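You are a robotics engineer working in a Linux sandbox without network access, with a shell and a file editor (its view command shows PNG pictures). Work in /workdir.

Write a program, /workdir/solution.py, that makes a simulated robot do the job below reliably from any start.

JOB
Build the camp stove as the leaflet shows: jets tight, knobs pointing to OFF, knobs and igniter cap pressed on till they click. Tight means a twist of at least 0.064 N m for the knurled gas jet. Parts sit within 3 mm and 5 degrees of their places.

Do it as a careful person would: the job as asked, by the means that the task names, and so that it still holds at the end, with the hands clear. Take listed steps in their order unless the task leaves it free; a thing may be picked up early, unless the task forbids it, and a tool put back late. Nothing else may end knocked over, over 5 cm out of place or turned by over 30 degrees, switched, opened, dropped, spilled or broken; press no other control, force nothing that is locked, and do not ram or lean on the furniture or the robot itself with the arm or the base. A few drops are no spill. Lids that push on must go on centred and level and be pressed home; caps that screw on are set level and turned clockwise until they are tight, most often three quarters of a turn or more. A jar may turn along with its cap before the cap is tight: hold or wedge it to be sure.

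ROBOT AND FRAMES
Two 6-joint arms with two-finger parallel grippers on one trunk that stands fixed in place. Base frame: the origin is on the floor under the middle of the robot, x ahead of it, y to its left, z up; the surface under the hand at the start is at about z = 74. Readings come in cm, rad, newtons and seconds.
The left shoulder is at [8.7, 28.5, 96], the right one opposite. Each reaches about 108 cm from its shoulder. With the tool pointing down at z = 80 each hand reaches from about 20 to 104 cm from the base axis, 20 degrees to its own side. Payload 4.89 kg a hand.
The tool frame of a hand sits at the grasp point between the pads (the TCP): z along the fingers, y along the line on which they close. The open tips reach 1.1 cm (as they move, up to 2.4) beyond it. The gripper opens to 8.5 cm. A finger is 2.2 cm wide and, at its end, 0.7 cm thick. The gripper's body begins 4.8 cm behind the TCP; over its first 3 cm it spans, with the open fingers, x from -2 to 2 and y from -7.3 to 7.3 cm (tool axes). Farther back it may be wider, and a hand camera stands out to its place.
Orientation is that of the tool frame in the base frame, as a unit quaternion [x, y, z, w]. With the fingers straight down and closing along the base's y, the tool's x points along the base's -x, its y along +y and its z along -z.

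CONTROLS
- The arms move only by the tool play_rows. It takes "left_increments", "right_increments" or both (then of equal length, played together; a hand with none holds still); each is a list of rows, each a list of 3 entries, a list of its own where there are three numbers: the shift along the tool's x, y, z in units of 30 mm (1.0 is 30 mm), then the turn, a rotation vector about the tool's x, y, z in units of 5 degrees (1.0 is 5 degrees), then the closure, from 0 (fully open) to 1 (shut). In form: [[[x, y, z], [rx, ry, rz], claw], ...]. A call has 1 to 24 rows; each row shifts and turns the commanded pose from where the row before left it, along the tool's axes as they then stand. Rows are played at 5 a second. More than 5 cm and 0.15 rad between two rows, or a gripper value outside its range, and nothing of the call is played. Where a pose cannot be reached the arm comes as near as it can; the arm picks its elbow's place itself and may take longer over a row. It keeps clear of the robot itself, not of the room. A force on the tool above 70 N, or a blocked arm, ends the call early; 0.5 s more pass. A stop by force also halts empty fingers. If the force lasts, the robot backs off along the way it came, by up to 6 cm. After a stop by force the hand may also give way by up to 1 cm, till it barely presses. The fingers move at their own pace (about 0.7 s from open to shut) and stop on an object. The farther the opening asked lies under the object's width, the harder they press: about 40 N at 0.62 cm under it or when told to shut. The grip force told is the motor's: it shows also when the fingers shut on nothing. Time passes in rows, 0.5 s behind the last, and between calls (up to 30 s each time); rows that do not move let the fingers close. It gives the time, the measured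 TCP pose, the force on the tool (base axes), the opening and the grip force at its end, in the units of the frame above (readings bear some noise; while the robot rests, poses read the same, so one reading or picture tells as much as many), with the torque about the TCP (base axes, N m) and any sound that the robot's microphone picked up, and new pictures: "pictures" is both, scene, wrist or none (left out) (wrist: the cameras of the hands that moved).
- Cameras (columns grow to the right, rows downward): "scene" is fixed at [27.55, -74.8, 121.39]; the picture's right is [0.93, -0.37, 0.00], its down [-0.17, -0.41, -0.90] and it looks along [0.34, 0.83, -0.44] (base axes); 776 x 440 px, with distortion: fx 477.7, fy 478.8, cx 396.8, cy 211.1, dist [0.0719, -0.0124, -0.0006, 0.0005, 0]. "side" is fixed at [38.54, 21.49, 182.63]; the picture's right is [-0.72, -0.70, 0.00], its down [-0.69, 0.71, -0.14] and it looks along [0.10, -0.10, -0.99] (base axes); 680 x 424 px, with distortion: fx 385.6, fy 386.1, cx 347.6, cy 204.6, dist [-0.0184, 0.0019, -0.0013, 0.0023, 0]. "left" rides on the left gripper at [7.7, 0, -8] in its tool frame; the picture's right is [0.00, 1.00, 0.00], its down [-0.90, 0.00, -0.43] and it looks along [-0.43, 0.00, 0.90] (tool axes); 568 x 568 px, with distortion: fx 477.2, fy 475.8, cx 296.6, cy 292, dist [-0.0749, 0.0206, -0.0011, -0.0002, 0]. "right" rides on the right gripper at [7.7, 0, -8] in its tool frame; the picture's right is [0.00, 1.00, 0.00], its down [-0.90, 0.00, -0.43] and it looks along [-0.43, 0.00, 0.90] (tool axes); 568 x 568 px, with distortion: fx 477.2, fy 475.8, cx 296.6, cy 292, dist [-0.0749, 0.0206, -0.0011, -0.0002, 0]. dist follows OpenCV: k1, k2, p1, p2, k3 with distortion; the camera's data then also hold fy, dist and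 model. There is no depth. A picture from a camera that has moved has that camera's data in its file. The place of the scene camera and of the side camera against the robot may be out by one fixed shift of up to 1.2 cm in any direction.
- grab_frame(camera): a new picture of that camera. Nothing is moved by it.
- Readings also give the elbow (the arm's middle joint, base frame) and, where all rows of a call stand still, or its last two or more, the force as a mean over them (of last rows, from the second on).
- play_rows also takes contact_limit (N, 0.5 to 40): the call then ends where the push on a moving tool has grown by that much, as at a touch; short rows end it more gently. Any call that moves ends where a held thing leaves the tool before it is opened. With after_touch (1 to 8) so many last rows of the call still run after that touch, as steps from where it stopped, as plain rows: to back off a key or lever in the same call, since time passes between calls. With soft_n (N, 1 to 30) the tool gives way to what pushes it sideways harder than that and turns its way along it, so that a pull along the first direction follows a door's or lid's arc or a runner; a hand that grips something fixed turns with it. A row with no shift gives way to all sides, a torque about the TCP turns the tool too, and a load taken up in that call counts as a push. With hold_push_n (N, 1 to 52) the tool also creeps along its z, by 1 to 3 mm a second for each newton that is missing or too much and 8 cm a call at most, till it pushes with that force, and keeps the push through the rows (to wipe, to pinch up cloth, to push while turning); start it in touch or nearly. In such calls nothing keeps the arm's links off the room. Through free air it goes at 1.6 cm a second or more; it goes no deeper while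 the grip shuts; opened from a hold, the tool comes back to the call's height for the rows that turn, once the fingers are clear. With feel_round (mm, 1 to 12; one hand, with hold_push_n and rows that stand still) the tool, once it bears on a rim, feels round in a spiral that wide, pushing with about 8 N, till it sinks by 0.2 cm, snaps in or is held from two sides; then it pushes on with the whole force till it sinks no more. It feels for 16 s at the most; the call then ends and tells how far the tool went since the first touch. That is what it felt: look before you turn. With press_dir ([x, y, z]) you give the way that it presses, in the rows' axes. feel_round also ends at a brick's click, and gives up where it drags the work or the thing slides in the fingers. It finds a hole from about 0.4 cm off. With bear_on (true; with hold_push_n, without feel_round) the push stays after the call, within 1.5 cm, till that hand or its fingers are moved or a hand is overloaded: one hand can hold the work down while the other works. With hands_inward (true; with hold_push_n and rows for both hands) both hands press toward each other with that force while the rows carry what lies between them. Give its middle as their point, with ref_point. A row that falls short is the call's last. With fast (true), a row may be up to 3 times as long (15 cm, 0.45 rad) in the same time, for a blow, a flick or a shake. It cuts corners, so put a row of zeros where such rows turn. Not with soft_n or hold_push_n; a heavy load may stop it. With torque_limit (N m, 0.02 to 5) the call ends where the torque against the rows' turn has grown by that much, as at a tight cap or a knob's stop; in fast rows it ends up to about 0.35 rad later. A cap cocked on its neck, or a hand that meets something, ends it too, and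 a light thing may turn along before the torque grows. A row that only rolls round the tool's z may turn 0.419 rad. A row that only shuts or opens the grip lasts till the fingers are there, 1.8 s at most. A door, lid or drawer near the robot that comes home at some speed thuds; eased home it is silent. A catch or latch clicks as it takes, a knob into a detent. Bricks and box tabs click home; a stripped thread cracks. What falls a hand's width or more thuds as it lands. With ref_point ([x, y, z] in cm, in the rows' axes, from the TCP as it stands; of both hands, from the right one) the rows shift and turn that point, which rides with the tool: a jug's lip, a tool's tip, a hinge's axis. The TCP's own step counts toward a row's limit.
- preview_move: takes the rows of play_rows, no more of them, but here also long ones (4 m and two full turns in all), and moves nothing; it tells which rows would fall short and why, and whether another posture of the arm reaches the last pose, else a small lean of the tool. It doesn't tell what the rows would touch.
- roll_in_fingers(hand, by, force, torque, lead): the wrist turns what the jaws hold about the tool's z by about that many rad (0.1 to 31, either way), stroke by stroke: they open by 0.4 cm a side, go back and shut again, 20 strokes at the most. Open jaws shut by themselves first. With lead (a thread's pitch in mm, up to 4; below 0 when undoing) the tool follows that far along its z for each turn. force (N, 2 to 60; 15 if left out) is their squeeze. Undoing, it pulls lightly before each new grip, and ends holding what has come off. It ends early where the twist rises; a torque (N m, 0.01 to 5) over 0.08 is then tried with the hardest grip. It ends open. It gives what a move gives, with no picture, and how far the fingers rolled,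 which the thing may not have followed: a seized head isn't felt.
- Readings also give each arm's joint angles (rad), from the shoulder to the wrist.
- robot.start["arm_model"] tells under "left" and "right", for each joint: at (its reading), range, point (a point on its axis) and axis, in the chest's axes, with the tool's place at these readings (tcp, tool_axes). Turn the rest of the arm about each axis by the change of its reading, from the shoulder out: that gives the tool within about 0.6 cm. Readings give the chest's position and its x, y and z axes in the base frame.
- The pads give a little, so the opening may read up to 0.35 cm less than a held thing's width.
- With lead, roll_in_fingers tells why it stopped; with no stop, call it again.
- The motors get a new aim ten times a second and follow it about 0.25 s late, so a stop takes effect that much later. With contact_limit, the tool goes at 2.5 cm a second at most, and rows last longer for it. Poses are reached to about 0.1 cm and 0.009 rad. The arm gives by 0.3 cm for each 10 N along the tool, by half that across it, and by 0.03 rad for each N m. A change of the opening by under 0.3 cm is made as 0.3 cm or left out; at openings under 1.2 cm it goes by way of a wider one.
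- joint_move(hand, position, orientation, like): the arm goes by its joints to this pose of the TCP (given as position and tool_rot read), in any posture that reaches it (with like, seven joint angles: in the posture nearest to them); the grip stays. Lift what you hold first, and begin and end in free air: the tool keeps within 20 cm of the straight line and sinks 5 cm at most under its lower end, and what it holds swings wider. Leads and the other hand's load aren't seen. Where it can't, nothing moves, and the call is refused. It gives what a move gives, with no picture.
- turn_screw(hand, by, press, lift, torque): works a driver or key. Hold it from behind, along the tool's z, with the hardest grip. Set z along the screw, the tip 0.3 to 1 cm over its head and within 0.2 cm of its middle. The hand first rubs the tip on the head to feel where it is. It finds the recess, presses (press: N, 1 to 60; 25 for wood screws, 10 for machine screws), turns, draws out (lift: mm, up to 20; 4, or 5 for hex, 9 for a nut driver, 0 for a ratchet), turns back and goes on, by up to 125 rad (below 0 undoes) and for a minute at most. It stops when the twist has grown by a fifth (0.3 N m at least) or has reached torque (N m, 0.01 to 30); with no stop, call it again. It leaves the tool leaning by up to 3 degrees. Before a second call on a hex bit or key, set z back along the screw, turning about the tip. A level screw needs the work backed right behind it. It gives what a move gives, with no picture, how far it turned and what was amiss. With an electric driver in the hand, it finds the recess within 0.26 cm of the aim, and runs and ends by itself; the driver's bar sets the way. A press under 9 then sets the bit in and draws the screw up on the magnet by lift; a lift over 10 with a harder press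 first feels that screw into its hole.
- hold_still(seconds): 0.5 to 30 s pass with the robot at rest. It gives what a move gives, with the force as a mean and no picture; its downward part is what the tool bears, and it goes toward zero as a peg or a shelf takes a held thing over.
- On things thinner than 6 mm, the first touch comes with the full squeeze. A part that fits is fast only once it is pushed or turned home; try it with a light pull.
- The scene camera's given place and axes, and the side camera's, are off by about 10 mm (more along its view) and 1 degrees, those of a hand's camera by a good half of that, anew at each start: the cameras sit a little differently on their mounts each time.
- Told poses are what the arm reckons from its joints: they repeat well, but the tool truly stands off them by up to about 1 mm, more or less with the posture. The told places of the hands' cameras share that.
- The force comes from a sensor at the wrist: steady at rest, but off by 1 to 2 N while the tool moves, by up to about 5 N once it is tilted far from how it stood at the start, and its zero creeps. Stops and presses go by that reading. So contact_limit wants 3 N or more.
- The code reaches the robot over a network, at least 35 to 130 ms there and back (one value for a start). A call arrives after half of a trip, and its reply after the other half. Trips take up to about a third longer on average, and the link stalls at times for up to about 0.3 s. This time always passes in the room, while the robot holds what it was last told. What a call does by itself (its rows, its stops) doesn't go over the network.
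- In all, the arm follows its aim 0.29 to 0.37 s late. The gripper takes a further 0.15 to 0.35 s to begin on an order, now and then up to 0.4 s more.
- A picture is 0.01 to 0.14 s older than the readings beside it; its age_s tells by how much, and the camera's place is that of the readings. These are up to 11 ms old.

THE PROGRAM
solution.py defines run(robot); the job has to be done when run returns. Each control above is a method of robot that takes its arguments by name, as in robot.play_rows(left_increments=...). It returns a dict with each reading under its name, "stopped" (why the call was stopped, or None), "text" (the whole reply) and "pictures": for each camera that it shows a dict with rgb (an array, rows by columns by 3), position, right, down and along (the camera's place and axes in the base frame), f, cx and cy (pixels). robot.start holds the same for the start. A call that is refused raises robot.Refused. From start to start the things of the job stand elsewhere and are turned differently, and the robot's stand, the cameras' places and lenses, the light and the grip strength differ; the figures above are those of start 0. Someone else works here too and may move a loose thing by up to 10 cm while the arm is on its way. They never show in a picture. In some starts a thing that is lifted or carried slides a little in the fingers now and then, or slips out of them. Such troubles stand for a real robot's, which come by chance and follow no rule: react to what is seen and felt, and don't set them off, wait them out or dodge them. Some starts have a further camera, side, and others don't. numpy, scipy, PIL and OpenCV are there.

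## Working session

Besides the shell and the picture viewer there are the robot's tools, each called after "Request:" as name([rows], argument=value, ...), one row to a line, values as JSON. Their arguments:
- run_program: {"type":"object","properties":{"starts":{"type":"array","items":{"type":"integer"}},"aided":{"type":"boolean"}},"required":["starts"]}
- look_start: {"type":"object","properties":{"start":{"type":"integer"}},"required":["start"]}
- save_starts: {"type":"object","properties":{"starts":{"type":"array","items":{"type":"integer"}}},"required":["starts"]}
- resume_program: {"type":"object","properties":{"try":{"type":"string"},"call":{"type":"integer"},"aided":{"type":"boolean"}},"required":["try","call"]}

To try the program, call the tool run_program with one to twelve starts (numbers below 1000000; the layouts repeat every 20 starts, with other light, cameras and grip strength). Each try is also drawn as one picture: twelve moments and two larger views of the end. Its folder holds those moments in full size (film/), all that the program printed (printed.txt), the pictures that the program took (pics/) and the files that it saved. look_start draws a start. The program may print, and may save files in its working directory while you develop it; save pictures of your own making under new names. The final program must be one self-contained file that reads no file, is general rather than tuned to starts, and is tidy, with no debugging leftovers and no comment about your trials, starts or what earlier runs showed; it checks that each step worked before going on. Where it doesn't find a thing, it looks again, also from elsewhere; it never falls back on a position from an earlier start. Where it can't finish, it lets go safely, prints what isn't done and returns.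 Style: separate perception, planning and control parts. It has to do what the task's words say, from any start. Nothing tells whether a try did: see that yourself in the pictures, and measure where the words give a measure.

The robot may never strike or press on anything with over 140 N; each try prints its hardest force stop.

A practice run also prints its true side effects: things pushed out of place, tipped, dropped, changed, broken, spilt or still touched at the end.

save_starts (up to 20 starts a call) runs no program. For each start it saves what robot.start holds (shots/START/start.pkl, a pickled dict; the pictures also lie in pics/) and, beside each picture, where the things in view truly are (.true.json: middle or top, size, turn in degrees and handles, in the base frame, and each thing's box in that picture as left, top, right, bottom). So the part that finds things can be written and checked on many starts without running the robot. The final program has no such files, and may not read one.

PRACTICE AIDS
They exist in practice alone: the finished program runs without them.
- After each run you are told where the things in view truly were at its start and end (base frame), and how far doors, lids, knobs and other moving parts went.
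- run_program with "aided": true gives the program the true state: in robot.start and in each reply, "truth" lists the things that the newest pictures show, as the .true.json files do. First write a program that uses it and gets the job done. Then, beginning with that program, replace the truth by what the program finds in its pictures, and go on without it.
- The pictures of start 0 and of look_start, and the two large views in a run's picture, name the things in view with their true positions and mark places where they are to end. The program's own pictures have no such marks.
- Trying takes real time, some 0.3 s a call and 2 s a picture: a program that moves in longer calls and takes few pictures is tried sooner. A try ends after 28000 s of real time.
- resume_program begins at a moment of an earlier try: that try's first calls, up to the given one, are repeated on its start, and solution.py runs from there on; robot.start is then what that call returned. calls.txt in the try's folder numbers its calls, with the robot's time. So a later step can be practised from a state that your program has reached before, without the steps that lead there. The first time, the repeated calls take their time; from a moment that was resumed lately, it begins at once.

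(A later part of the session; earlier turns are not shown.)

```bash
cd /workdir; cat dev/p1_geometry.py
```

```text
"""Build the camp stove as its leaflet shows.

The file has four parts: models of the things, perception (hand cameras only),
planning (reach, clearance, grasps, paths) and control (skills and the job).
Lengths are in cm, angles in degrees, forces in N, and poses are 4 x 4 matrices.
"""
import itertools
from contextlib import suppress
from dataclasses import dataclass, field

import cv2
import numpy as np
from numpy.linalg import inv, norm
from scipy.ndimage import gaussian_filter, gaussian_filter1d
from scipy.optimize import least_squares
from scipy.spatial import ConvexHull
from scipy.spatial.transform import Rotation


# ======================================================================== models

X, Y, Z = np.eye(3)


def shift(x=0.0, y=0.0, z=0.0):
    pose = np.eye(4)
    pose[:3, 3] = x, y, z
    return pose


def turn(axis, degrees):
    pose = np.eye(4)
    pose[:3, :3] = Rotation.from_rotvec(np.radians(degrees) * np.asarray(axis, float)).as_matrix()
    return pose


def twist(steps):
    """The pose for three shifts and a rotation vector in degrees, or an array of such poses."""
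    steps = np.asarray(steps, float)
    poses = np.tile(np.eye(4), steps.shape[:-1] + (1, 1))
    rotations = Rotation.from_rotvec(np.radians(steps[..., 3:]).reshape(-1, 3)).as_matrix()
    poses[..., :3, :3], poses[..., :3, 3] = rotations.reshape(steps.shape[:-1] + (3, 3)), steps[..., :3]
    return poses


def untwist(pose):
    return np.r_[pose[:3, 3], np.degrees(Rotation.from_matrix(pose[:3, :3]).as_rotvec())]


def moved(pose, points):
    return points @ np.swapaxes(pose[..., :3, :3], -1, -2) + pose[..., None, :3, 3]


def raised(pose, height):
    return shift(z=height) @ pose


def heading(pose):
    return np.degrees(np.arctan2(pose[1, 0], pose[0, 0]))


def lean(pose):
    return np.degrees(np.arccos(np.clip(pose[2, 2], -1, 1)))


def upright(pose):
    return shift(*pose[:3, 3]) @ turn(Z, heading(pose))


def unit(vectors):
    return vectors / (norm(vectors, axis=-1, keepdims=True) + 1e-12)


def ramp(values, low, high):
    return np.clip((values - low) / (high - low), 0, 1)


def circle(radius, x=0.0, y=0.0, z=0.0, count=40):
    angles = np.linspace(0, 2 * np.pi, count, endpoint=False)
    radius = radius * (1 + np.pi ** 2 / (3 * count ** 2))
    return np.column_stack([x + radius * np.cos(angles), y + radius * np.sin(angles), np.full(count, z)])


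class Convex:
    """A convex solid, kept both as corners and as bounding planes."""

    def __init__(self, corners):
        self.corners = np.array(corners, float)
        planes = np.unique(ConvexHull(self.corners).equations.round(5), axis=0)
        self.normals, self.offsets = planes[:, :3], planes[:, 3]

    def distance(self, points):
        return (points @ self.normals.T + self.offsets).max(-1)

    def entry(self, eye, points, pad):
        """Where the rays from eye enter the padded solid: 1 at the points, inf if they miss it."""
        slope = (points - eye) @ self.normals.T + 1e-12
        crossing = (pad - self.normals @ eye - self.offsets) / slope
        enter = np.where(slope < 0, crossing, -np.inf).max(1)
        leave = np.where(slope > 0, crossing, np.inf).min(1)
        return np.where((enter < leave) & (leave > 0), enter, np.inf)


def box(xs, ys, zs, pose=np.eye(4)):
    return Convex(moved(pose, np.array(list(itertools.product(xs, ys, zs)), float)))


def block(x, y, length, width, height):
    return box((x - length / 2, x + length / 2), (y - width / 2, y + width / 2), (0, height))


def lathe(*profile):
    return Convex(np.vstack([circle(radius, z=z) for radius, z in profile]))


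def disc(radius, bottom, top, bevel=0.09):
    return lathe((radius - bevel, bottom), (radius, bottom + bevel), (radius, top - bevel), (radius - bevel, top))


def sheet(thickness, *half_outline):
    return Convex([(side * x, face * thickness / 2, z)
                   for x, z in half_outline for side in (-1, 1) for face in (-1, 1)])


@dataclass
class Mark:
    """A closed line on a level face. sign is +1 if it is brighter outside, -1 if darker, else 0."""
    line: np.ndarray
    facing: int = 1
    sign: int = 0
    sunk: bool = False      # it lies in a hollow and shows only from steeply above


@dataclass(eq=False)
class Kind:
    """What a thing looks like, with its origin in the middle of its foot and z up."""
    name: str
    solids: list
    colour: str = ''
    marks: list = field(default_factory=list)
    width: float = 0.0      # between the pads when it is held
    tip_height: float = 0.0  # of the fingertips over its foot when it is held
    entry: float = 0.0      # height over its place at which it can first catch
    rest: float = 0.0       # height over its place when it is merely set on
    topple: float = 0.0     # the lean from which it still falls back onto its foot
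    flat: bool = False

    def __post_init__(self):
        self.corners = np.vstack([solid.corners for solid in self.solids])
        self.low, self.high = self.corners.min(0), self.corners.max(0)
        self.middle = (self.low + self.high) / 2
        self.radius = norm(self.corners - self.middle, axis=1).max()


@dataclass(eq=False)
class Thing:
    kind: Kind
    pose: np.ndarray

    @property
    def middle(self):
        return moved(self.pose, self.kind.middle[None])[0]

    @property
    def centred(self):
        return self.pose @ shift(*self.kind.middle)

    def turned(self, axis, degrees):
        """Its pose after a turn about one of its own axes through its middle."""
        return self.centred @ turn(axis, degrees) @ shift(*-self.kind.middle)

    def skin(self):
        """Points spread over a part."""
        kind = self.kind
        if kind.flat:
            points = np.array([(x, 0, z) for x in np.linspace(kind.low[0], kind.high[0], 15)
                               for z in np.linspace(0, kind.high[2], 9)])
            return moved(self.pose, points[Thing(kind, np.eye(4)).distance(points) < 0.01])
        return moved(self.pose, np.vstack([solid.corners[::3] for solid in kind.solids]))

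    def distance(self, points):
        local = moved(inv(self.pose), points)
        return np.min([solid.distance(local) for solid in self.kind.solids], axis=0)

    def hides(self, eye, points, pad):
        """Which of the points it hides from the eye."""
        rays, to_middle = unit(points - eye), self.middle - eye
        near = norm(np.cross(rays, to_middle), axis=1) < self.kind.radius + pad
        hidden = np.zeros(len(points), bool)
        if near.any():
            back = inv(self.pose)
            eye, points = moved(back, eye[None])[0], moved(back, points[near])
            limit = 1 - (0.1 + 3 * pad) / norm(points - eye, axis=1)
            hidden[near] = np.any([solid.entry(eye, points, pad) < limit for solid in self.kind.solids], axis=0)
        return hidden


def gaps(points, radii, things):
    """For each set of spheres, the least distance to the things, up to 3 cm."""
    least = np.full(points.shape[:2], 3.0)
    radii = np.broadcast_to(radii, least.shape)
    for thing in things:
        near = ((points - thing.middle) ** 2).sum(2) < (thing.kind.radius + radii + 3) ** 2
        if near.any():
            least[near] = np.minimum(least[near], thing.distance(points[near]) - radii[near])
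    return least.min(1)


def rectangle(length, width, y=0.0, z=0.0):
    return np.array([(a * length / 2, y + b * width / 2, z) for a, b in ((-1, -1), (1, -1), (1, 1), (-1, 1))])


def rack(name, slot_width):
    return Kind(name, [block(0, 0, 16, 14.6, 2.0)], 'any',
                [Mark(rectangle(14.6, slot_width, slot[1, 3], 2.0), sign=1) for slot in SLOTS])


def pot_bar(name, length, colour, entry):
    end = length / 2
    legs = [box(xs, (-0.2, 0.2), (0, 4.9)) for xs in ((-end, 1 - end), (end - 1, end))]
    beam = sheet(0.4, (end, 4.9), (end, 6.1), (end - 0.3, 6.4))
    return Kind(name, [beam] + legs, colour, [Mark(rectangle(length - 0.6, 0.4, z=6.4))],
                width=0.4, tip_height=4.8, entry=entry, flat=True)


JET = Kind('gas jet', [lathe((0.63, 0), (0.69, 0.08), (0.69, 1.04), (0.37, 1.38))], 'brass',
           [Mark(circle(0.39, z=1.38), sign=-1), Mark(circle(0.33), facing=-1, sign=1)],
           width=1.4, tip_height=0.3, entry=0.65, rest=0.4, topple=24)
CUP = Kind('burner cup', [disc(2.2, 0, 2.4)], 'steel',
           [Mark(circle(2.17, z=2.35)), Mark(circle(1.65, z=2.4)), Mark(circle(0.8, z=0.95), sunk=True),
            Mark(circle(2.17, z=0.05), facing=-1), Mark(circle(0.85), facing=-1)],
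           width=4.4, tip_height=1.2, entry=1.4, topple=42)
RING = Kind('flame ring', [disc(2.6, 0.6, 1.5), disc(1.5, 0, 0.7)], 'brass',
            [Mark(circle(2.58, z=1.43)), Mark(circle(1.13, z=1.5)),
             Mark(circle(2.58, z=0.67), facing=-1), Mark(circle(1.5), facing=-1), Mark(circle(1.1), facing=-1)],
            width=5.2, tip_height=0.5, entry=0.6, topple=60)
COVER = Kind('burner cover', [disc(2.3, 0.6, 1.5), disc(1.0, 0, 0.7)], 'dark', [Mark(circle(0.97), facing=-1)],
             width=4.6, tip_height=0.75, entry=0.6, topple=60)
LONG_BAR = pot_bar('long pot bar', 12.6, 'dark', entry=1.0)
SHORT_BAR = pot_bar('short pot bar', 10.0, 'steel', entry=1.5)
CAP = Kind('igniter cap', [lathe((0.83, 0), (0.89, 0.08), (0.89, 1.3), (0.7, 1.5))], 'red',
           [Mark(circle(0.35), facing=-1, sign=1)], width=1.8, tip_height=0.4, entry=1.05, rest=0.1, topple=24)
KNOB = Kind('knob', [lathe((1.48, 0), (1.58, 0.1), (1.58, 1.62), (1.42, 1.78))], 'dark',
            [Mark(circle(0.35), facing=-1, sign=1)], width=3.2, tip_height=0.5, entry=1.05, rest=0.1, topple=42)
SHIELD = Kind('wind shield', [sheet(0.3, (7, 0), (7, 8.6), (6.1, 9.5))], 'green', [Mark(rectangle(12.2, 0.3, z=9.5))],
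              width=0.3, tip_height=7.1, entry=1.4, flat=True)
ARROW = Kind('arrow', [Convex([(x, y, z) for x, y in ((1.45, 0), (-0.2, 0.47), (-0.2, -0.47)) for z in (1.79, 1.8)])], 'white')

# The stove's origin is in the middle of its deck, x to its right, y to its back.
TABLE_HEIGHT, DECK_HEIGHT = 74.0, 4.8
BURNERS = [shift(x, 1.2) for x in (-8, 8)]
CONTROLS = [(-8, -7.4), (0, -7.4), (8, -7.4)]
CASE = Kind('stove case', [box((-18, 18), (-10, 10), (-DECK_HEIGHT, 0))], 'pale', [Mark(rectangle(36, 20))])
FITTINGS = Kind(
    'stove fittings',
    [block(x + side * 5.8, 1.2, 1.65, 1.05, 1.0) for x in (-8, 8) for side in (-1, 1)]
    + [block(x, 1.2 + side * 4.5, 1.05, 1.65, 1.0) for x in (-8, 8) for side in (-1, 1)]
    + [block(side * 7.8, 9.1, 14.7, 1.0, 1.4) for side in (-1, 1)]
    + [block(side * 17.1, 0.8, 1.0, 14.7, 1.4) for side in (-1, 1)], 'black',
    [Mark(circle(radius, x, 1.2, count=72), sign=sign) for x in (-8, 8) for radius, sign in ((2.4, -1), (3.99, 1))])
PINS = Kind('stove pins', [block(x, y, 0.6, 0.6, 1.05) for x, y in CONTROLS]
            + [block(x, 1.2, 0.6, 0.6, 0.65) for x in (-8, 8)] + [box((18, 19.8), (3, 7), (-3.6, -1.4))])
SLOTS = [shift(0, y, 0.5) for y in (-5.4, -1.8, 1.8, 5.4)]
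BAR_RACK, SHIELD_RACK = rack('bar rack', 0.52), rack('shield rack', 0.42)
SLOT_DEPTH = 1.5
RACKS = {SHIELD_RACK: [SHIELD] * 4, BAR_RACK: [SHORT_BAR, LONG_BAR] * 2}
LEAFLET = Kind('leaflet', [box((0, 0.4), (-21, 21), (0, 30), turn(Y, 30)), box((1.5, 19), (-21, 21), (0, 0.2))], 'pale')
TABLE = Kind('table', [box((20, 150), (-100, 100), (-4, 0))])

# The leaflet's steps in order: each kind of part and its places on the stove.
STEPS = [
    (JET, BURNERS),
    (CUP, BURNERS),
    (RING, [raised(burner, 1.8) for burner in BURNERS]),
    (COVER, [raised(burner, 2.7) for burner in BURNERS]),
    (LONG_BAR, BURNERS),
    (SHORT_BAR, [burner @ turn(Z, 90) for burner in BURNERS]),
    (CAP, [shift(*CONTROLS[1])]),
    (KNOB, [shift(*CONTROLS[i]) @ turn(Z, 180) for i in (0, 2)]),
    (SHIELD, [shift(7.8, 9.1), shift(-7.8, 9.1), shift(-17.1, 0.8) @ turn(Z, 90), shift(17.1, 0.8) @ turn(Z, 90)]),
]

JET_TORQUE = 0.064  # N m
FULL_OPENING = 8.5
TOOL_DOWN = turn(Y, 180)
CAMERA_ON_TOOL = shift(7.7, 0, -8) @ turn(Y, -25.5) @ turn(Z, 90)


def tip_reach(opening):
    """How far the fingertips stand out beyond the grasp point; they swing on parallel links."""
    return 1.1 + 0.95 * (np.sqrt(5.715 ** 2 - (opening / 2 - 0.51) ** 2) - 4.32)


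def fingers(opening):
    """The two fingers as a camera sees them, in the tool's frame."""
    tip, inner = tip_reach(opening), opening / 2
    solids = []
    for side in (-1, 1):
        solids.append(box((-1.1, 1.1), (side * inner, side * (inner + 1.4)), (tip - 3.8, tip)))
        solids.append(box((-2, 2), (side * (inner - 0.3), side * (inner + 3.2)), (-8, tip - 3.8)))
    return Kind('fingers', solids)
```

```bash
cd /workdir; sed -n 1,300p dev/p2_perception.py
```

```text
# ==================================================================== perception

class Camera:
    """What has been learnt about one hand camera: its seat on the mount and its white balance."""

    def __init__(self):
        self.correction = np.eye(4)
        self.white = np.ones(3, np.float32)
        self.slack = 0.7

    def balance(self, views):
        pixels = np.log(np.vstack([view.raw[::4, ::4].reshape(-1, 3) for view in views]) + 4.0)
        tints = (pixels - pixels[:, 1:2])[pixels[:, 1] > np.log(60)]
        grey = np.zeros(3)
        for spread in (0.2, 0.12, 0.08, 0.06):
            near = tints[norm(tints - grey, axis=1) < spread]
            if len(near) > 200:
                grey = np.median(near, axis=0)
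        self.white = np.exp(-grey).astype(np.float32)


class View:
    """One picture with the place it was taken from."""

    def __init__(self, picture, camera, tool, opening):
        self.raw, self.camera, self.tool = picture['rgb'], camera, tool
        self.matrix = np.array([[picture['f'], 0, picture['cx']], [0, picture['fy'], picture['cy']], [0, 0, 1.0]])
        self.distortion = np.array(picture['dist'], float)
        axes = np.column_stack([picture['right'], picture['down'], picture['along']])
        self.told = shift(*picture['position'])
        self.told[:3, :3] = Rotation.from_matrix(axes).as_matrix()
        self.fingers = Thing(fingers(opening), tool)
        self.size = np.array(self.raw.shape[1::-1])
        self.images = {}

    @property
    def pose(self):
        return self.told @ self.camera.correction

    @property
    def eye(self):
        return self.pose[:3, 3]

    def project(self, points):
        local = moved(inv(self.pose), points)
        depth = np.maximum(local[..., 2], 0.5)
        x, y = np.clip(local[..., 0] / depth, -1.5, 1.5), np.clip(local[..., 1] / depth, -1.5, 1.5)
        k1, k2, p1, p2, k3 = self.distortion
        rr = x * x + y * y
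        gain = 1 + rr * (k1 + rr * (k2 + rr * k3))
        bent = np.stack([x * gain + 2 * p1 * x * y + p2 * (rr + 2 * x * x),
                         y * gain + p1 * (rr + 2 * y * y) + 2 * p2 * x * y], -1)
        return bent * self.matrix.diagonal()[:2] + self.matrix[:2, 2]

    def on_level(self, pixels, height):
        flat = cv2.undistortPoints(np.asarray(pixels, float).reshape(-1, 1, 2), self.matrix, self.distortion)
        rays = np.column_stack([flat.reshape(-1, 2), np.ones(len(flat))]) @ self.pose[:3, :3].T
        return self.eye + rays * (height - self.eye[2]) / np.minimum(rays[:, 2:], -1e-3)

    def sees(self, points, others=(), pad=0.1):
        pixels = self.project(points)
        seen = ((pixels > 3) & (pixels < self.size - 4)).all(1)
        for thing, margin in [(self.fingers, self.camera.slack)] + [(other, pad) for other in others]:
            if seen.any():
                seen[seen] = ~thing.hides(self.eye, points[seen], margin)
        return seen

    def image(self, name):
        """The balanced picture ('rgb'), or a map of how well each pixel has a colour."""
        if name not in self.images:
            if name == 'rgb':
                self.images[name] = cv2.GaussianBlur(self.raw * self.camera.white, (0, 0), 0.8)
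            else:
                self.images[name] = colour_map(self.image('rgb'), name).astype(np.float32)
        return self.images[name]

    def sample(self, name, pixels):
        grid = pixels.astype(np.float32)
        return cv2.remap(self.image(name), grid[..., 0], grid[..., 1], cv2.INTER_LINEAR,
                         borderMode=cv2.BORDER_REPLICATE)


def colour_map(rgb, name):
    red, green, blue = np.log(rgb + 5).transpose(2, 0, 1)
    warm, yellow, level = red - green, green - blue, rgb[..., 1]
    if name == 'any':
        return np.ones_like(level)
    if name == 'brass':
        return ramp(yellow - 2 * warm, 0.15, 0.4) * ramp(yellow, 0.4, 0.6) * ramp(warm, -0.04, 0.05)
    if name == 'green':
        return ramp(0.3 * yellow - warm, 0.03, 0.14) * ramp(yellow, 0.9, 0.75) * ramp(yellow, 0.03, 0.12)
    if name == 'red':
        return ramp(warm - yellow, 0.15, 0.4)
    if name == 'print':
        detail = np.abs(np.log((level + 5) / (cv2.GaussianBlur(level, (0, 0), 3) + 5)))
        paper = colour_map(rgb, 'pale')
        return paper * ramp(cv2.GaussianBlur(detail * cv2.erode(colour_map(rgb, 'steel'), np.ones((9, 9))), (0, 0), 10), 0.005, 0.02)
    darkest, brightest = {'black': (0, 95), 'dark': (0, 140), 'steel': (50, 999), 'pale': (75, 999), 'white': (140, 999)}[name]
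    grey = ramp(np.hypot(warm, yellow) - 0.25 * ramp(level, 90, 40), 0.25, 0.13)
    return grey * ramp(level, darkest - 15, darkest + 15) * ramp(level, brightest + 20, brightest - 20)


# ---- fitting a model's edges to pictures

@dataclass
class Edges:
    """Points along the edges that a thing should show in one view."""
    view: View
    points: np.ndarray
    pixels: np.ndarray
    normals: np.ndarray
    signs: np.ndarray       # as in Mark, and OUTLINE on the thing's outline
    share: float            # of all its edges that are in sight


OUTLINE = 2


def along_loop(view, corners, spacing):
    """Evenly spaced points on a closed line, and the outward normals of its image."""
    pixels = view.project(corners)
    sides = np.roll(pixels, -1, 0) - pixels
    lengths = norm(sides, axis=1) + 1e-9
    ends = np.cumsum(lengths)
    at = np.arange(spacing / 2, ends[-1], spacing)
    side = np.searchsorted(ends, at)
    back = ((ends[side] - at) / lengths[side])[:, None]
    points = corners[side] * back + np.roll(corners, -1, 0)[side] * (1 - back)
    winding = np.sign((pixels[:, 0] * sides[:, 1] - pixels[:, 1] * sides[:, 0]).sum())
    return points, winding * unit(sides[side])[:, ::-1] * (1, -1)


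def expected_edges(thing, view, others):
    kind = thing.kind
    eye = moved(inv(thing.pose), view.eye[None])[0]
    spacing = np.clip(50 * kind.radius / norm(eye - kind.middle), 2, 6)
    found = []
    for solid in kind.solids:
        corners = moved(thing.pose, solid.corners)
        hull = cv2.convexHull(view.project(corners).astype(np.float32), returnPoints=False).ravel()
        points, normals = along_loop(view, corners[hull], spacing)
        local, free = moved(inv(thing.pose), points), np.ones(len(points), bool)
        for other in kind.solids:
            if other is not solid and len(points):
                free &= np.isinf(other.entry(eye, local, 0.02))
        found.append((points[free], normals[free], np.full(free.sum(), OUTLINE)))
    for mark in kind.marks:
        if mark.facing * unit(eye - mark.line.mean(0))[2] > (0.85 if mark.sunk else 0.3):
            points, normals = along_loop(view, moved(thing.pose, mark.line), spacing)
            free = mark.sunk | ~thing.hides(view.eye, points, 0.0)
            found.append((points[free], normals[free], np.full(free.sum(), mark.sign)))
    points, normals, signs = (np.concatenate(column) for column in zip(*found))
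    seen = view.sees(points, others)
    return Edges(view, points[seen], view.project(points[seen]), normals[seen], signs[seen],
                 seen.sum() / max(len(seen), 1))


STEP = 0.5


def edge_response(edges, colour, span):
    """How much each place across each edge looks like that edge; STEP pixels apart, span each way."""
    across = np.arange(-span - 3, span + 3.1, STEP)
    grid = edges.pixels[:, None] + edges.normals[:, None] * across[:, None]
    rgb = edges.view.sample('rgb', grid)
    slope = gaussian_filter1d(rgb, 1.2, axis=1, order=1) / STEP / (gaussian_filter1d(rgb.mean(2), 3, axis=1) + 30)[..., None]
    signs = edges.signs[:, None]
    strength = np.where(np.abs(signs) == 1, np.maximum(signs * slope.mean(2), 0), norm(slope, axis=2) / 3 ** 0.5)
    mask = edges.view.sample(colour, grid)
    inside, outside = np.roll(mask, 5, 1), np.roll(mask, -5, 1)
    weight = np.where(signs == OUTLINE, 0.15 + 0.35 * inside + 0.5 * np.maximum(inside - outside, 0), 1.0)
    return (weight * strength / (strength + 0.04))[:, 6:-6], strength[:, 6:-6]


def nearest_edges(edges, colour, window):
    """For each edge point: the offset in pixels of the likeliest edge close by, and how clear it is."""
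    span = int(2 * window) + 2
    response, strength = edge_response(edges, colour, span)
    across = np.arange(-span, span + 0.1, STEP)[1:-1]
    before, here, after = strength[:, :-2], strength[:, 1:-1], strength[:, 2:]
    merit = response[:, 1:-1] * ((here >= before) & (here > after))
    best = np.arange(len(merit)), (merit * np.exp(-0.5 * (across / window) ** 2)).argmax(1)
    fine = 0.5 * (before[best] - after[best]) / np.minimum(before[best] - 2 * here[best] + after[best], -1e-9)
    return across[best[1]] + STEP * np.clip(fine, -1, 1), merit[best]


def edge_motion(edges, about, scope):
    """How many pixels each edge moves outward when each freedom is used in full."""
    columns = []
    for step in np.diag(scope)[scope > 0]:
        nudged = moved(about @ twist(0.01 * step) @ inv(about), edges.points)
        columns.append(((edges.view.project(nudged) - edges.pixels) * edges.normals).sum(1) / 0.01)
    return np.column_stack(columns)


def vote(sights, colour, motion):
    """The step within the scope that brings most edge points onto edges in the pictures."""
    span = int(np.clip(np.abs(motion).sum(1).max(), 4, 70))
    response = np.vstack([edge_response(edges, colour, span)[0] for edges in sights])
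    chosen = np.linspace(0, len(motion) - 1, min(len(motion), 350)).astype(int)
    response, motion = response[chosen], motion[chosen].astype(np.float32)
    freedoms, random = motion.shape[1], np.random.default_rng(0)
    best, size, count = np.zeros(freedoms), 1.0, min(1200, 40 ** freedoms)
    rows = np.arange(len(motion))[:, None]
    while True:
        grain = size * np.median(norm(motion, axis=1)) / count ** (1 / freedoms)
        steps = np.vstack([best, np.clip(best + random.uniform(-size, size, (count, freedoms)), -1, 1)])
        smooth = gaussian_filter1d(response, max(0.7 * grain, 0.4) / STEP, axis=1)
        columns = np.clip((motion @ steps.T.astype(np.float32) + span) / STEP + 0.5, 0, response.shape[1] - 1)
        votes = smooth[rows, columns.astype(int)].mean(0) * (1 - 0.1 * (steps ** 2).mean(1))
        best, size = steps[votes.argmax()], size * 0.4
        if grain < 0.7:
            return best


def fit(thing, views, scope, others=(), about=None, search=True):
    """Move a model until its edges lie on those in the pictures.

    scope bounds three shifts and three turns in the frame `about` (the thing's own if None).
    Returns the pose and the support for it, from 0 to 1.
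    """
    scope, trial = np.array(scope, float), Thing(thing.kind, thing.pose)
    about = thing.pose if about is None else about
    colour, total = thing.kind.colour, np.zeros(np.count_nonzero(scope))
    others = [other for other in others if other is not thing]
    for window in ([None] if search else []) + [2.5, 1.5, 1.0]:
        sights = edges_in_sight(trial, views, others)
        if not sights:
            return thing.pose, 0.0
        motion = np.vstack([edge_motion(edges, about, scope) for edges in sights])
        if window is None:
            step = vote(sights, colour, motion)
        else:
            offsets, merits = np.hstack([nearest_edges(edges, colour, window) for edges in sights])
            step = np.zeros(len(total))
            for _ in range(4):
                weights = merits ** 2 / (1 + ((offsets - motion @ step) / (0.6 * window)) ** 2) ** 2
                normal = motion.T @ (motion * weights[:, None]) + 3 * np.eye(len(step))
                step = np.linalg.solve(normal, motion.T @ (weights * offsets) - 3 * total)
        total = np.clip(total + step, -1.5, 1.5)
        full = np.zeros(6)
        full[scope > 0] = total
        trial.pose = about @ twist(full * scope) @ inv(about) @ thing.pose
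    return trial.pose, support(trial, views, others)


def edges_in_sight(thing, views, others):
    near = [view for view in views if np.abs(view.project(thing.middle[None]) - view.size / 2).max()
            < view.size[0] * (0.5 + thing.kind.radius / norm(thing.middle - view.eye))]
    sights = [expected_edges(thing, view, others) for view in near]
    return [edges for edges in sights if len(edges.points) >= 12]


def in_sight(thing, views, others, share):
    """Whether two views should show at least that share of its edges."""
    sights = edges_in_sight(thing, views, [other for other in others if other is not thing])
    return sum(edges.share > share for edges in sights) >= 2


def edge_merits(thing, views, others):
    """How clear an edge is found at each point where the thing should show one, and the share of it in sight."""
    merits, share = [np.zeros(0)], 0.0
    for edges in edges_in_sight(thing, views, [other for other in others if other is not thing]):
        offsets, merit = nearest_edges(edges, thing.kind.colour, 1.2)
        merits.append(merit * np.exp(-0.5 * (offsets / 1.3) ** 2))
        share = max(share, edges.share)
    return np.concatenate(merits), share


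def support(thing, views, others):
    merits, share = edge_merits(thing, views, others)
    return float(merits.mean() * min(1.0, max(share / 0.7, len(merits) / 120))) if len(merits) else 0.0


def calibrate(camera, views, stove):
    """Find the camera's true seat, with the stove's place and heading, from views of the bare stove."""
    sightings = []
    for view in views:
        pose, merit = fit(Thing(FITTINGS, stove), [view], (1.5, 1.5, 0.8, 0, 0, 2))
        pose, merit = fit(Thing(FITTINGS, pose), [view], (0.3, 0.3, 0.5, 2, 2, 1), search=False)
        if merit > 0.3:
            sightings.append((view, pose))
    if len(sightings) < 2:
        return None
    for _ in range(3):
        data = []
        for view, pose in sightings:
            edges = expected_edges(Thing(FITTINGS, pose), view, ())
            offsets, merits = nearest_edges(edges, 'black', 1.2)
            weights = merits * np.where(edges.signs == OUTLINE, 0.4, 1.0)
            data.append((view, moved(inv(pose), edges.points), edges.pixels + edges.normals * offsets[:, None],
                         edges.normals * weights[:, None]))

        def stove_at(values):
            return stove @ shift(*values[6:8]) @ turn(Z, values[8])

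        def errors(values):
            camera.correction = twist(values[:6])
```

```bash
cd /workdir; sed -n 300,581p dev/p2_perception.py
```

```text
            camera.correction = twist(values[:6])
            return np.concatenate([((view.project(moved(stove_at(values), points)) - pixels) * normals).sum(1)
                                   for view, points, pixels, normals in data] + [0.5 * values[:6]])

        values = least_squares(errors, np.r_[untwist(camera.correction), np.zeros(3)], loss='soft_l1', f_scale=0.3).x
        camera.correction, stove = twist(values[:6]), stove_at(values)
        sightings = [(view, stove) for view, _ in sightings]
    camera.slack = 0.15
    return stove


# ---- finding things anywhere on the table

class Floor:
    """A grid over the table, for laying many views on top of each other."""

    def __init__(self, cell, xs=(25, 130), ys=(-75, 75)):
        self.cell = cell
        self.grid = np.stack(np.meshgrid(np.arange(*xs, cell), np.arange(*ys, cell), indexing='ij'), -1)

    def points(self, height):
        return np.dstack([self.grid, np.full(self.grid.shape[:2], height)])

    def colours(self, views, colour, height, others):
        """The share of the views in which each cell at that height has the colour."""
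        points = self.points(height)
        total, count = np.zeros((2,) + points.shape[:2], np.float32)
        for view in views:
            seen = view.sees(points.reshape(-1, 3), others).reshape(total.shape)
            total += seen * view.sample(colour, view.project(points))
            count += seen
        return (total + 0.02) / (count + 0.1)

    def match(self, views, things, base, heights, band, headings, others=(), count=3, colour=None):
        """The likeliest poses, at height base, of a group of things given in the group's own frame."""
        size = int((max(norm(moved(t.pose, t.kind.corners)[:, :2], axis=1).max() for t in things) + band) / self.cell)
        near = Floor(self.cell, *[(-size * self.cell, (size + 0.5) * self.cell)] * 2)
        layers = []
        for kind, height in itertools.product({thing.kind: 0 for thing in things}, heights):
            gap = np.min([thing.distance(near.points(height)) for thing in things if thing.kind is kind], axis=0)
            inside, around = gap < self.cell / 2, (gap >= self.cell) & (gap < band)
            layers.append((self.colours(views, colour or kind.colour, base + height, others),
                           (inside / inside.sum() - around / around.sum()).astype(np.float32)))
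        best, best_heading = np.full((2,) + self.grid.shape[:2], -1.0)
        for angle in headings:
            rotation = cv2.getRotationMatrix2D((size, size), float(angle), 1)
            score = sum(cv2.filter2D(layer, -1, cv2.warpAffine(kernel, rotation, kernel.shape)) for layer, kernel in layers)
            best_heading[score > best], best = angle, np.maximum(best, score)
        poses = []
        for _ in range(count):
            peak = np.unravel_index(best.argmax(), best.shape)
            poses.append(shift(*self.grid[peak], base) @ turn(Z, best_heading[peak]))
            best[norm(self.grid - self.grid[peak], axis=2) < 2.0] = -1
        return poses


RACK_SCOPE = (1.5, 1.2, 0, 0, 0, 5)


def best_fit(kind, poses, views, scope, others=()):
    return max((fit(Thing(kind, pose), views, scope, others) for pose in poses), key=lambda result: result[1])


def find_stove(views, table, others=()):
    guesses = Floor(0.5).match(views, [Thing(CASE, np.eye(4))], table + DECK_HEIGHT, [-0.01], 2.5, range(0, 180, 3))
    return best_fit(FITTINGS, [pose @ turn(Z, angle) for pose in guesses for angle in (0, 180)],
                    views, (2, 2, 0, 0, 0, 4), others)


def find_leaflet(views, table, others):
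    guesses = Floor(1.0).match(views, [Thing(LEAFLET, np.eye(4))], table, [0.1, 4, 8], 4, range(-35, 36, 5),
                               others, 5, 'print')
    guesses = [fit(Thing(LEAFLET, pose), views, (4, 4, 0, 0, 0, 8), others)[0] for pose in guesses]
    return best_fit(LEAFLET, guesses, views, (2, 2, 0, 0, 0, 4), others)


def find_rack(views, table, kind, layout, others):
    """A rack, the plates that stand in it as in the layout, and their mean support."""
    top = min(plate.pose[2, 3] + plate.kind.high[2] for plate in layout)
    options = []
    for guess in Floor(0.3).match(views, layout, table, [top - 0.2, top - 1.2], 1.7, range(0, 360, 4), others):
        plates = [Thing(plate.kind, guess @ plate.pose) for plate in layout]
        pose, merit = fit(Thing(kind, guess), views, RACK_SCOPE, others + plates)
        rack = Thing(kind, pose)
        fits = [fit_in_slot(Thing(plate.kind, pose @ plate.pose), views, others + [rack]) for plate in layout]
        options.append((rack, [Thing(plate.kind, found) for plate, (found, _) in zip(layout, fits)],
                        np.mean([merit] + [merit for _, merit in fits])))
    return max(options, key=lambda option: option[2])


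def fit_in_slot(plate, views, others, slide=1.3):
    """A plate may have slid along its slot and may lean in it either way."""
    poses = [upright(plate.pose) @ turn(X, angle) for angle in (-5, 0, 5)]
    return best_fit(plate.kind, poses, views, (slide, 0.07, 0, 3, 0, 0), [other for other in others if other is not plate])


def covered(view, things, pad):
    """The mask of the pixels that these things and the fingers cover."""
    mask = np.zeros(view.raw.shape[:2], np.uint8)
    for thing in list(things) + [view.fingers]:
        margin = pad + view.camera.slack * (thing is view.fingers)
        for solid in thing.kind.solids:
            corners = solid.corners + margin * np.sign(solid.corners - solid.corners.mean(0))
            hull = cv2.convexHull(view.project(moved(thing.pose, corners)).round().astype(np.int32))
            cv2.fillConvexPoly(mask, hull, 1)
    return mask > 0


def blobs(views, kind, level, others):
    """Places on a level where some view shows a patch of the kind's colour and about its size."""
    places = []
    for view in views:
        mask = (view.image(kind.colour) > 0.5) & ~covered(view, others, 0.25)
        mask = cv2.morphologyEx(mask.astype(np.uint8), cv2.MORPH_OPEN, np.ones((3, 3), np.uint8))
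        _, _, stats, centres = cv2.connectedComponentsWithStats(mask)
        if len(centres) > 1:
            for point, area in zip(view.on_level(centres[1:], level + kind.middle[2]), stats[1:, 4]):
                full = np.pi * (kind.high[0] * view.matrix[0, 0] / norm(point - view.eye)) ** 2
                if 0.25 < area / full < 2.6 and 25 < point[0] < 125 and abs(point[1]) < 75:
                    places.append((abs(np.log(area / full)), point))
    distinct = []
    for _, point in sorted(places, key=lambda place: place[0]):
        if all(norm(point - other) > 1.2 for other in distinct):
            distinct.append(point)
    return distinct


def find_standing(views, kinds, level, others):
    """Round parts that stand upright on a level, each with its support, best first."""
    fits = []
    for kind in kinds:
        for point in blobs(views, kind, level, others):
            pose, merit = fit(Thing(kind, shift(*point[:2], level)), views, (1.2, 1.2, 0, 0, 0, 0), others)
            fits.append((Thing(kind, pose), merit))
    found = []
    for thing, merit in sorted(fits, key=lambda result: -result[1]):
        if all(norm(thing.middle - other.middle) > 0.9 * (thing.kind.high[0] + other.kind.high[0]) for other, _ in found):
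            found.append((thing, merit))
    return found


def read_arrow(pose, views, others=()):
    """A knob's pose turned so that its x is along the arrow, and the support for the arrow."""
    guesses = [pose @ turn(Z, angle) for angle in range(0, 360, 30)]
    arrow, merit = best_fit(ARROW, guesses, views, (0.15, 0.15, 0, 0, 0, 22), others)
    return pose @ turn(Z, heading(inv(pose) @ arrow)), merit


# ---- finding a part that may lie in any way

def fresh_edges(view, colour, others):
    """A map of the edges that border on a colour and that no known thing accounts for."""
    rgb = view.image('rgb')
    slope = np.hypot(*(norm(cv2.Sobel(rgb, -1, *order, scale=0.125), axis=2) for order in ((1, 0), (0, 1))))
    slope /= 3 ** 0.5 * (cv2.GaussianBlur(rgb.mean(2), (0, 0), 1.5) + 30)
    detailed = [thing for thing in others if thing.kind is not CASE and thing.kind not in RACKS]
    fresh = np.where(covered(view, detailed, 0.1), 0.4, 1).astype(np.float32)
    for edges in (edges for thing in others for edges in edges_in_sight(thing, [view], others)):
        for pixel, reach in zip(edges.pixels, 3 * edges.normals[:, ::-1] * (1, -1)):
            cv2.line(fresh, *((pixel + side * reach).round().astype(int).tolist() for side in (-1, 1)), 0.25, 5)
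    mask = cv2.dilate(view.image(colour), np.ones((5, 5)))
    return cv2.dilate(ramp(slope, 0.015, 0.06) * mask * fresh, np.ones((3, 3)))


class Volume:
    """For each small cell of the room over the table: how well the views agree that a new edge runs through it."""
    CELL = 0.3

    def __init__(self, views, colour, centre, others):
        axes = [np.arange(low, high, self.CELL) for low, high in zip(centre - (24, 24, -0.3), centre + (24, 24, 19))]
        self.origin = np.array([axis[0] for axis in axes])
        self.values = np.zeros([len(axis) for axis in axes], np.float32)
        points = np.stack(np.meshgrid(*axes, indexing='ij'), -1).reshape(len(axes[0]), -1, 3)
        marks = np.array([cv2.remap(fresh_edges(view, colour, others), view.project(points).astype(np.float32), None,
                                    cv2.INTER_NEAREST).ravel() for view in views])
        cells = np.flatnonzero(marks.sum(0) > 0.3 * len(views))
        points = points.reshape(-1, 3)[cells]
        seen = np.array([view.sees(points, others, 0.0) for view in views])
        free = gaps(points[:, None], 0.0, others) > 0.1
        self.values.flat[cells] = free * ((seen * marks[:, cells]).sum(0) / (np.maximum(seen.sum(0), 2.5) + 0.3)) ** 2
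        self.wide = gaussian_filter(self.values, 1.1)

    def best_points(self, values, count):
        cells = np.argpartition(-values.ravel(), count)[:count]
        cells = cells[np.argsort(-values.flat[cells])]
        return self.origin + self.CELL * np.column_stack(np.unravel_index(cells, values.shape))

    def at(self, values, points):
        cells = np.clip(((points - self.origin) / self.CELL).round().astype(int), -1, np.array(values.shape) - 1)
        return values[cells[..., 0], cells[..., 1], cells[..., 2]]


def distinct(poses, places, apart, count):
    """The first few of these poses whose places lie apart from each other."""
    chosen, left = [], np.ones(len(poses), bool)
    while left.any() and len(chosen) < count:
        chosen.append(left.argmax())
        left &= np.abs(places - places[chosen[-1]]).max(1) > apart
    return poses[chosen]


def plate_guesses(kind, volume):
    """Lay the plate's outline through pairs of likely cells, then shake the best poses into place."""
    random = np.random.default_rng(0)
    grid = np.array([(x, 0, z) for x in np.arange(kind.low[0], kind.high[0] + 0.01, 0.1) for z in np.arange(0, kind.high[2] + 0.01, 0.1)])
    model = Thing(kind, np.eye(4))
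    beside = np.array([model.distance(grid + step) > 0.01 for step in (0.1 * X, -0.1 * X, 0.1 * Z, -0.1 * Z)])
    rim = np.flatnonzero((model.distance(grid) < 0.01) & beside.any(0))
    outline = distinct(grid[rim], grid[rim], 0.75, 99)
    tangents = np.where(beside[:2, rim].any(0)[:, None], Z, X)
    points = volume.best_points(volume.values, 3000)
    pairs = points[(random.random((40000, 2)) ** 1.5 * len(points)).astype(int)]
    pairs = pairs[np.abs(norm(pairs[:, 0] - pairs[:, 1], axis=1) - 6) < 3]
    on_line = volume.at(volume.values, pairs[:, :1] + np.linspace(0, 1, 12)[:, None] * (pairs[:, 1:] - pairs[:, :1])).mean(1)
    pairs = pairs[np.argsort(-on_line)]
    pairs = distinct(pairs, np.hstack([pairs.mean(1), np.abs(pairs[:, 0] - pairs[:, 1])]), 1.2, 150)
    pair, spot = random.integers(len(pairs), size=200000), random.integers(len(rim), size=200000)

    def frames(origins, along, across):
        poses, third = np.tile(np.eye(4), (len(along), 1, 1)), unit(np.cross(along, across))
        poses[:, :3] = np.stack([along, np.cross(third, along), third, origins], -1)
        return poses

    poses = (frames(pairs[pair].mean(1), unit(pairs[pair, 1] - pairs[pair, 0]), random.normal(size=(len(pair), 3)))
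             @ inv(frames(grid[rim], tangents, Y))[spot])
    centred = shift(*kind.middle)
    poses = poses[np.argsort(-volume.at(volume.wide, moved(poses, outline)).mean(1))[:400]]
    for size in np.geomspace(1, 0.15, 10):
        steps = random.normal(size=(len(poses), 60, 6)) * size * (0.5, 0.3, 0.5, 5, 4, 4) * (np.arange(60) > 0)[:, None]
        tried = poses[:, None] @ centred @ twist(steps) @ inv(centred)
        scores = volume.at(volume.wide if size > 0.4 else volume.values, moved(tried, outline)).mean(2)
        poses = tried[np.arange(len(poses)), scores.argmax(1)][np.argsort(-scores.max(1))[:int(0.85 * len(poses))]]
    return distinct(poses, np.hstack([poses[:, :3, 3], 8 * poses[:, :3, 2], 8 * np.abs(poses[:, :3, 1])]), 0.8, 10)


def round_guesses(kind, volume):
    """Lay the part's rims into the thickest clouds of likely cells: upright, upside down, askew and on its side."""
    clouds = volume.best_points(gaussian_filter(volume.values, 0.7 * kind.high[0] / volume.CELL), 20000)
    attitudes = np.array([turn(Z, yaw) @ turn(Y, tilt) @ shift(*-kind.middle)
                          for tilt in range(0, 181, 30) for yaw in range(0, 360, 45 if tilt % 180 else 360)])
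    rims = moved(attitudes, kind.solids[0].corners[::5])
    steps = np.array(list(itertools.product(np.linspace(-1, 1, 9), repeat=3))) * 0.7 * kind.high[0]
    for cloud in distinct(clouds, clouds, 1.3 * kind.high[0], 5):
        scores = volume.at(volume.wide, cloud + steps[:, None, None] + rims).mean(2)
        yield [shift(*cloud + step) @ attitude for step, attitude in zip(steps[scores.argmax(0)], attitudes)]


def fit_freely(part, views, others, reach, angle, search=True):
    """Fit a part in all its freedoms. Returns it with the evidence for it, which is below 0 if it isn't there."""
    scope = (reach, reach, reach, angle, angle, angle * part.kind.flat)
    part = Thing(part.kind, fit(part, views, scope, others, part.centred, search)[0])
    points = part.skin()
    inside = (gaps(points[:, None], 0.0, others) < -0.12) | (points[:, 2] < TABLE_HEIGHT - 0.5)
    merits, _ = edge_merits(part, views, others)
    return part, (merits * ramp(inside.mean(), 0.4, 0.2) - 0.25).sum() - 1


def right_way_up(part, views, others):
    """Parts look much the same when turned over, so fit both ways and weigh the fine detail."""
    options = []
    for pose in (part.pose, part.turned(X, 180)):
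        option, evidence = fit_freely(Thing(part.kind, pose), views, others, 0.3, 6)
        if part.kind is KNOB:
            option.pose = read_arrow(option.pose, views, others + [option])[0]
            evidence += (edge_merits(Thing(ARROW, option.pose), views, others + [option])[0] - 0.25).sum()
        options.append((evidence, option))
    return max(options, key=lambda option: option[0])[1]


def find_anywhere(kind, views, centre, likely, others):
    """A part that is at one of the likely poses or anywhere around a spot on the table, and the support for it."""
    volume, guesses = Volume(views, kind.colour, centre, others), list(likely)
    if kind.flat:
        guesses += list(plate_guesses(kind, volume))
    else:
        for poses in round_guesses(kind, volume):
            rough = [fit_freely(Thing(kind, pose), views[:3], others, 0.8, 20, False) for pose in poses]
            guesses += [part.pose for part, _ in sorted(rough, key=lambda result: -result[1])[:3]] + [poses[0], poses[-1]]
    fits = [fit_freely(Thing(kind, pose), views, others, *((0.5, 7) if kind.flat else (0.9, 15))) for pose in guesses]
    part, evidence = max(fits, key=lambda result: result[1])
    part = right_way_up(part, views, others)
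    return part, support(part, views, others) * (evidence > 0)
```

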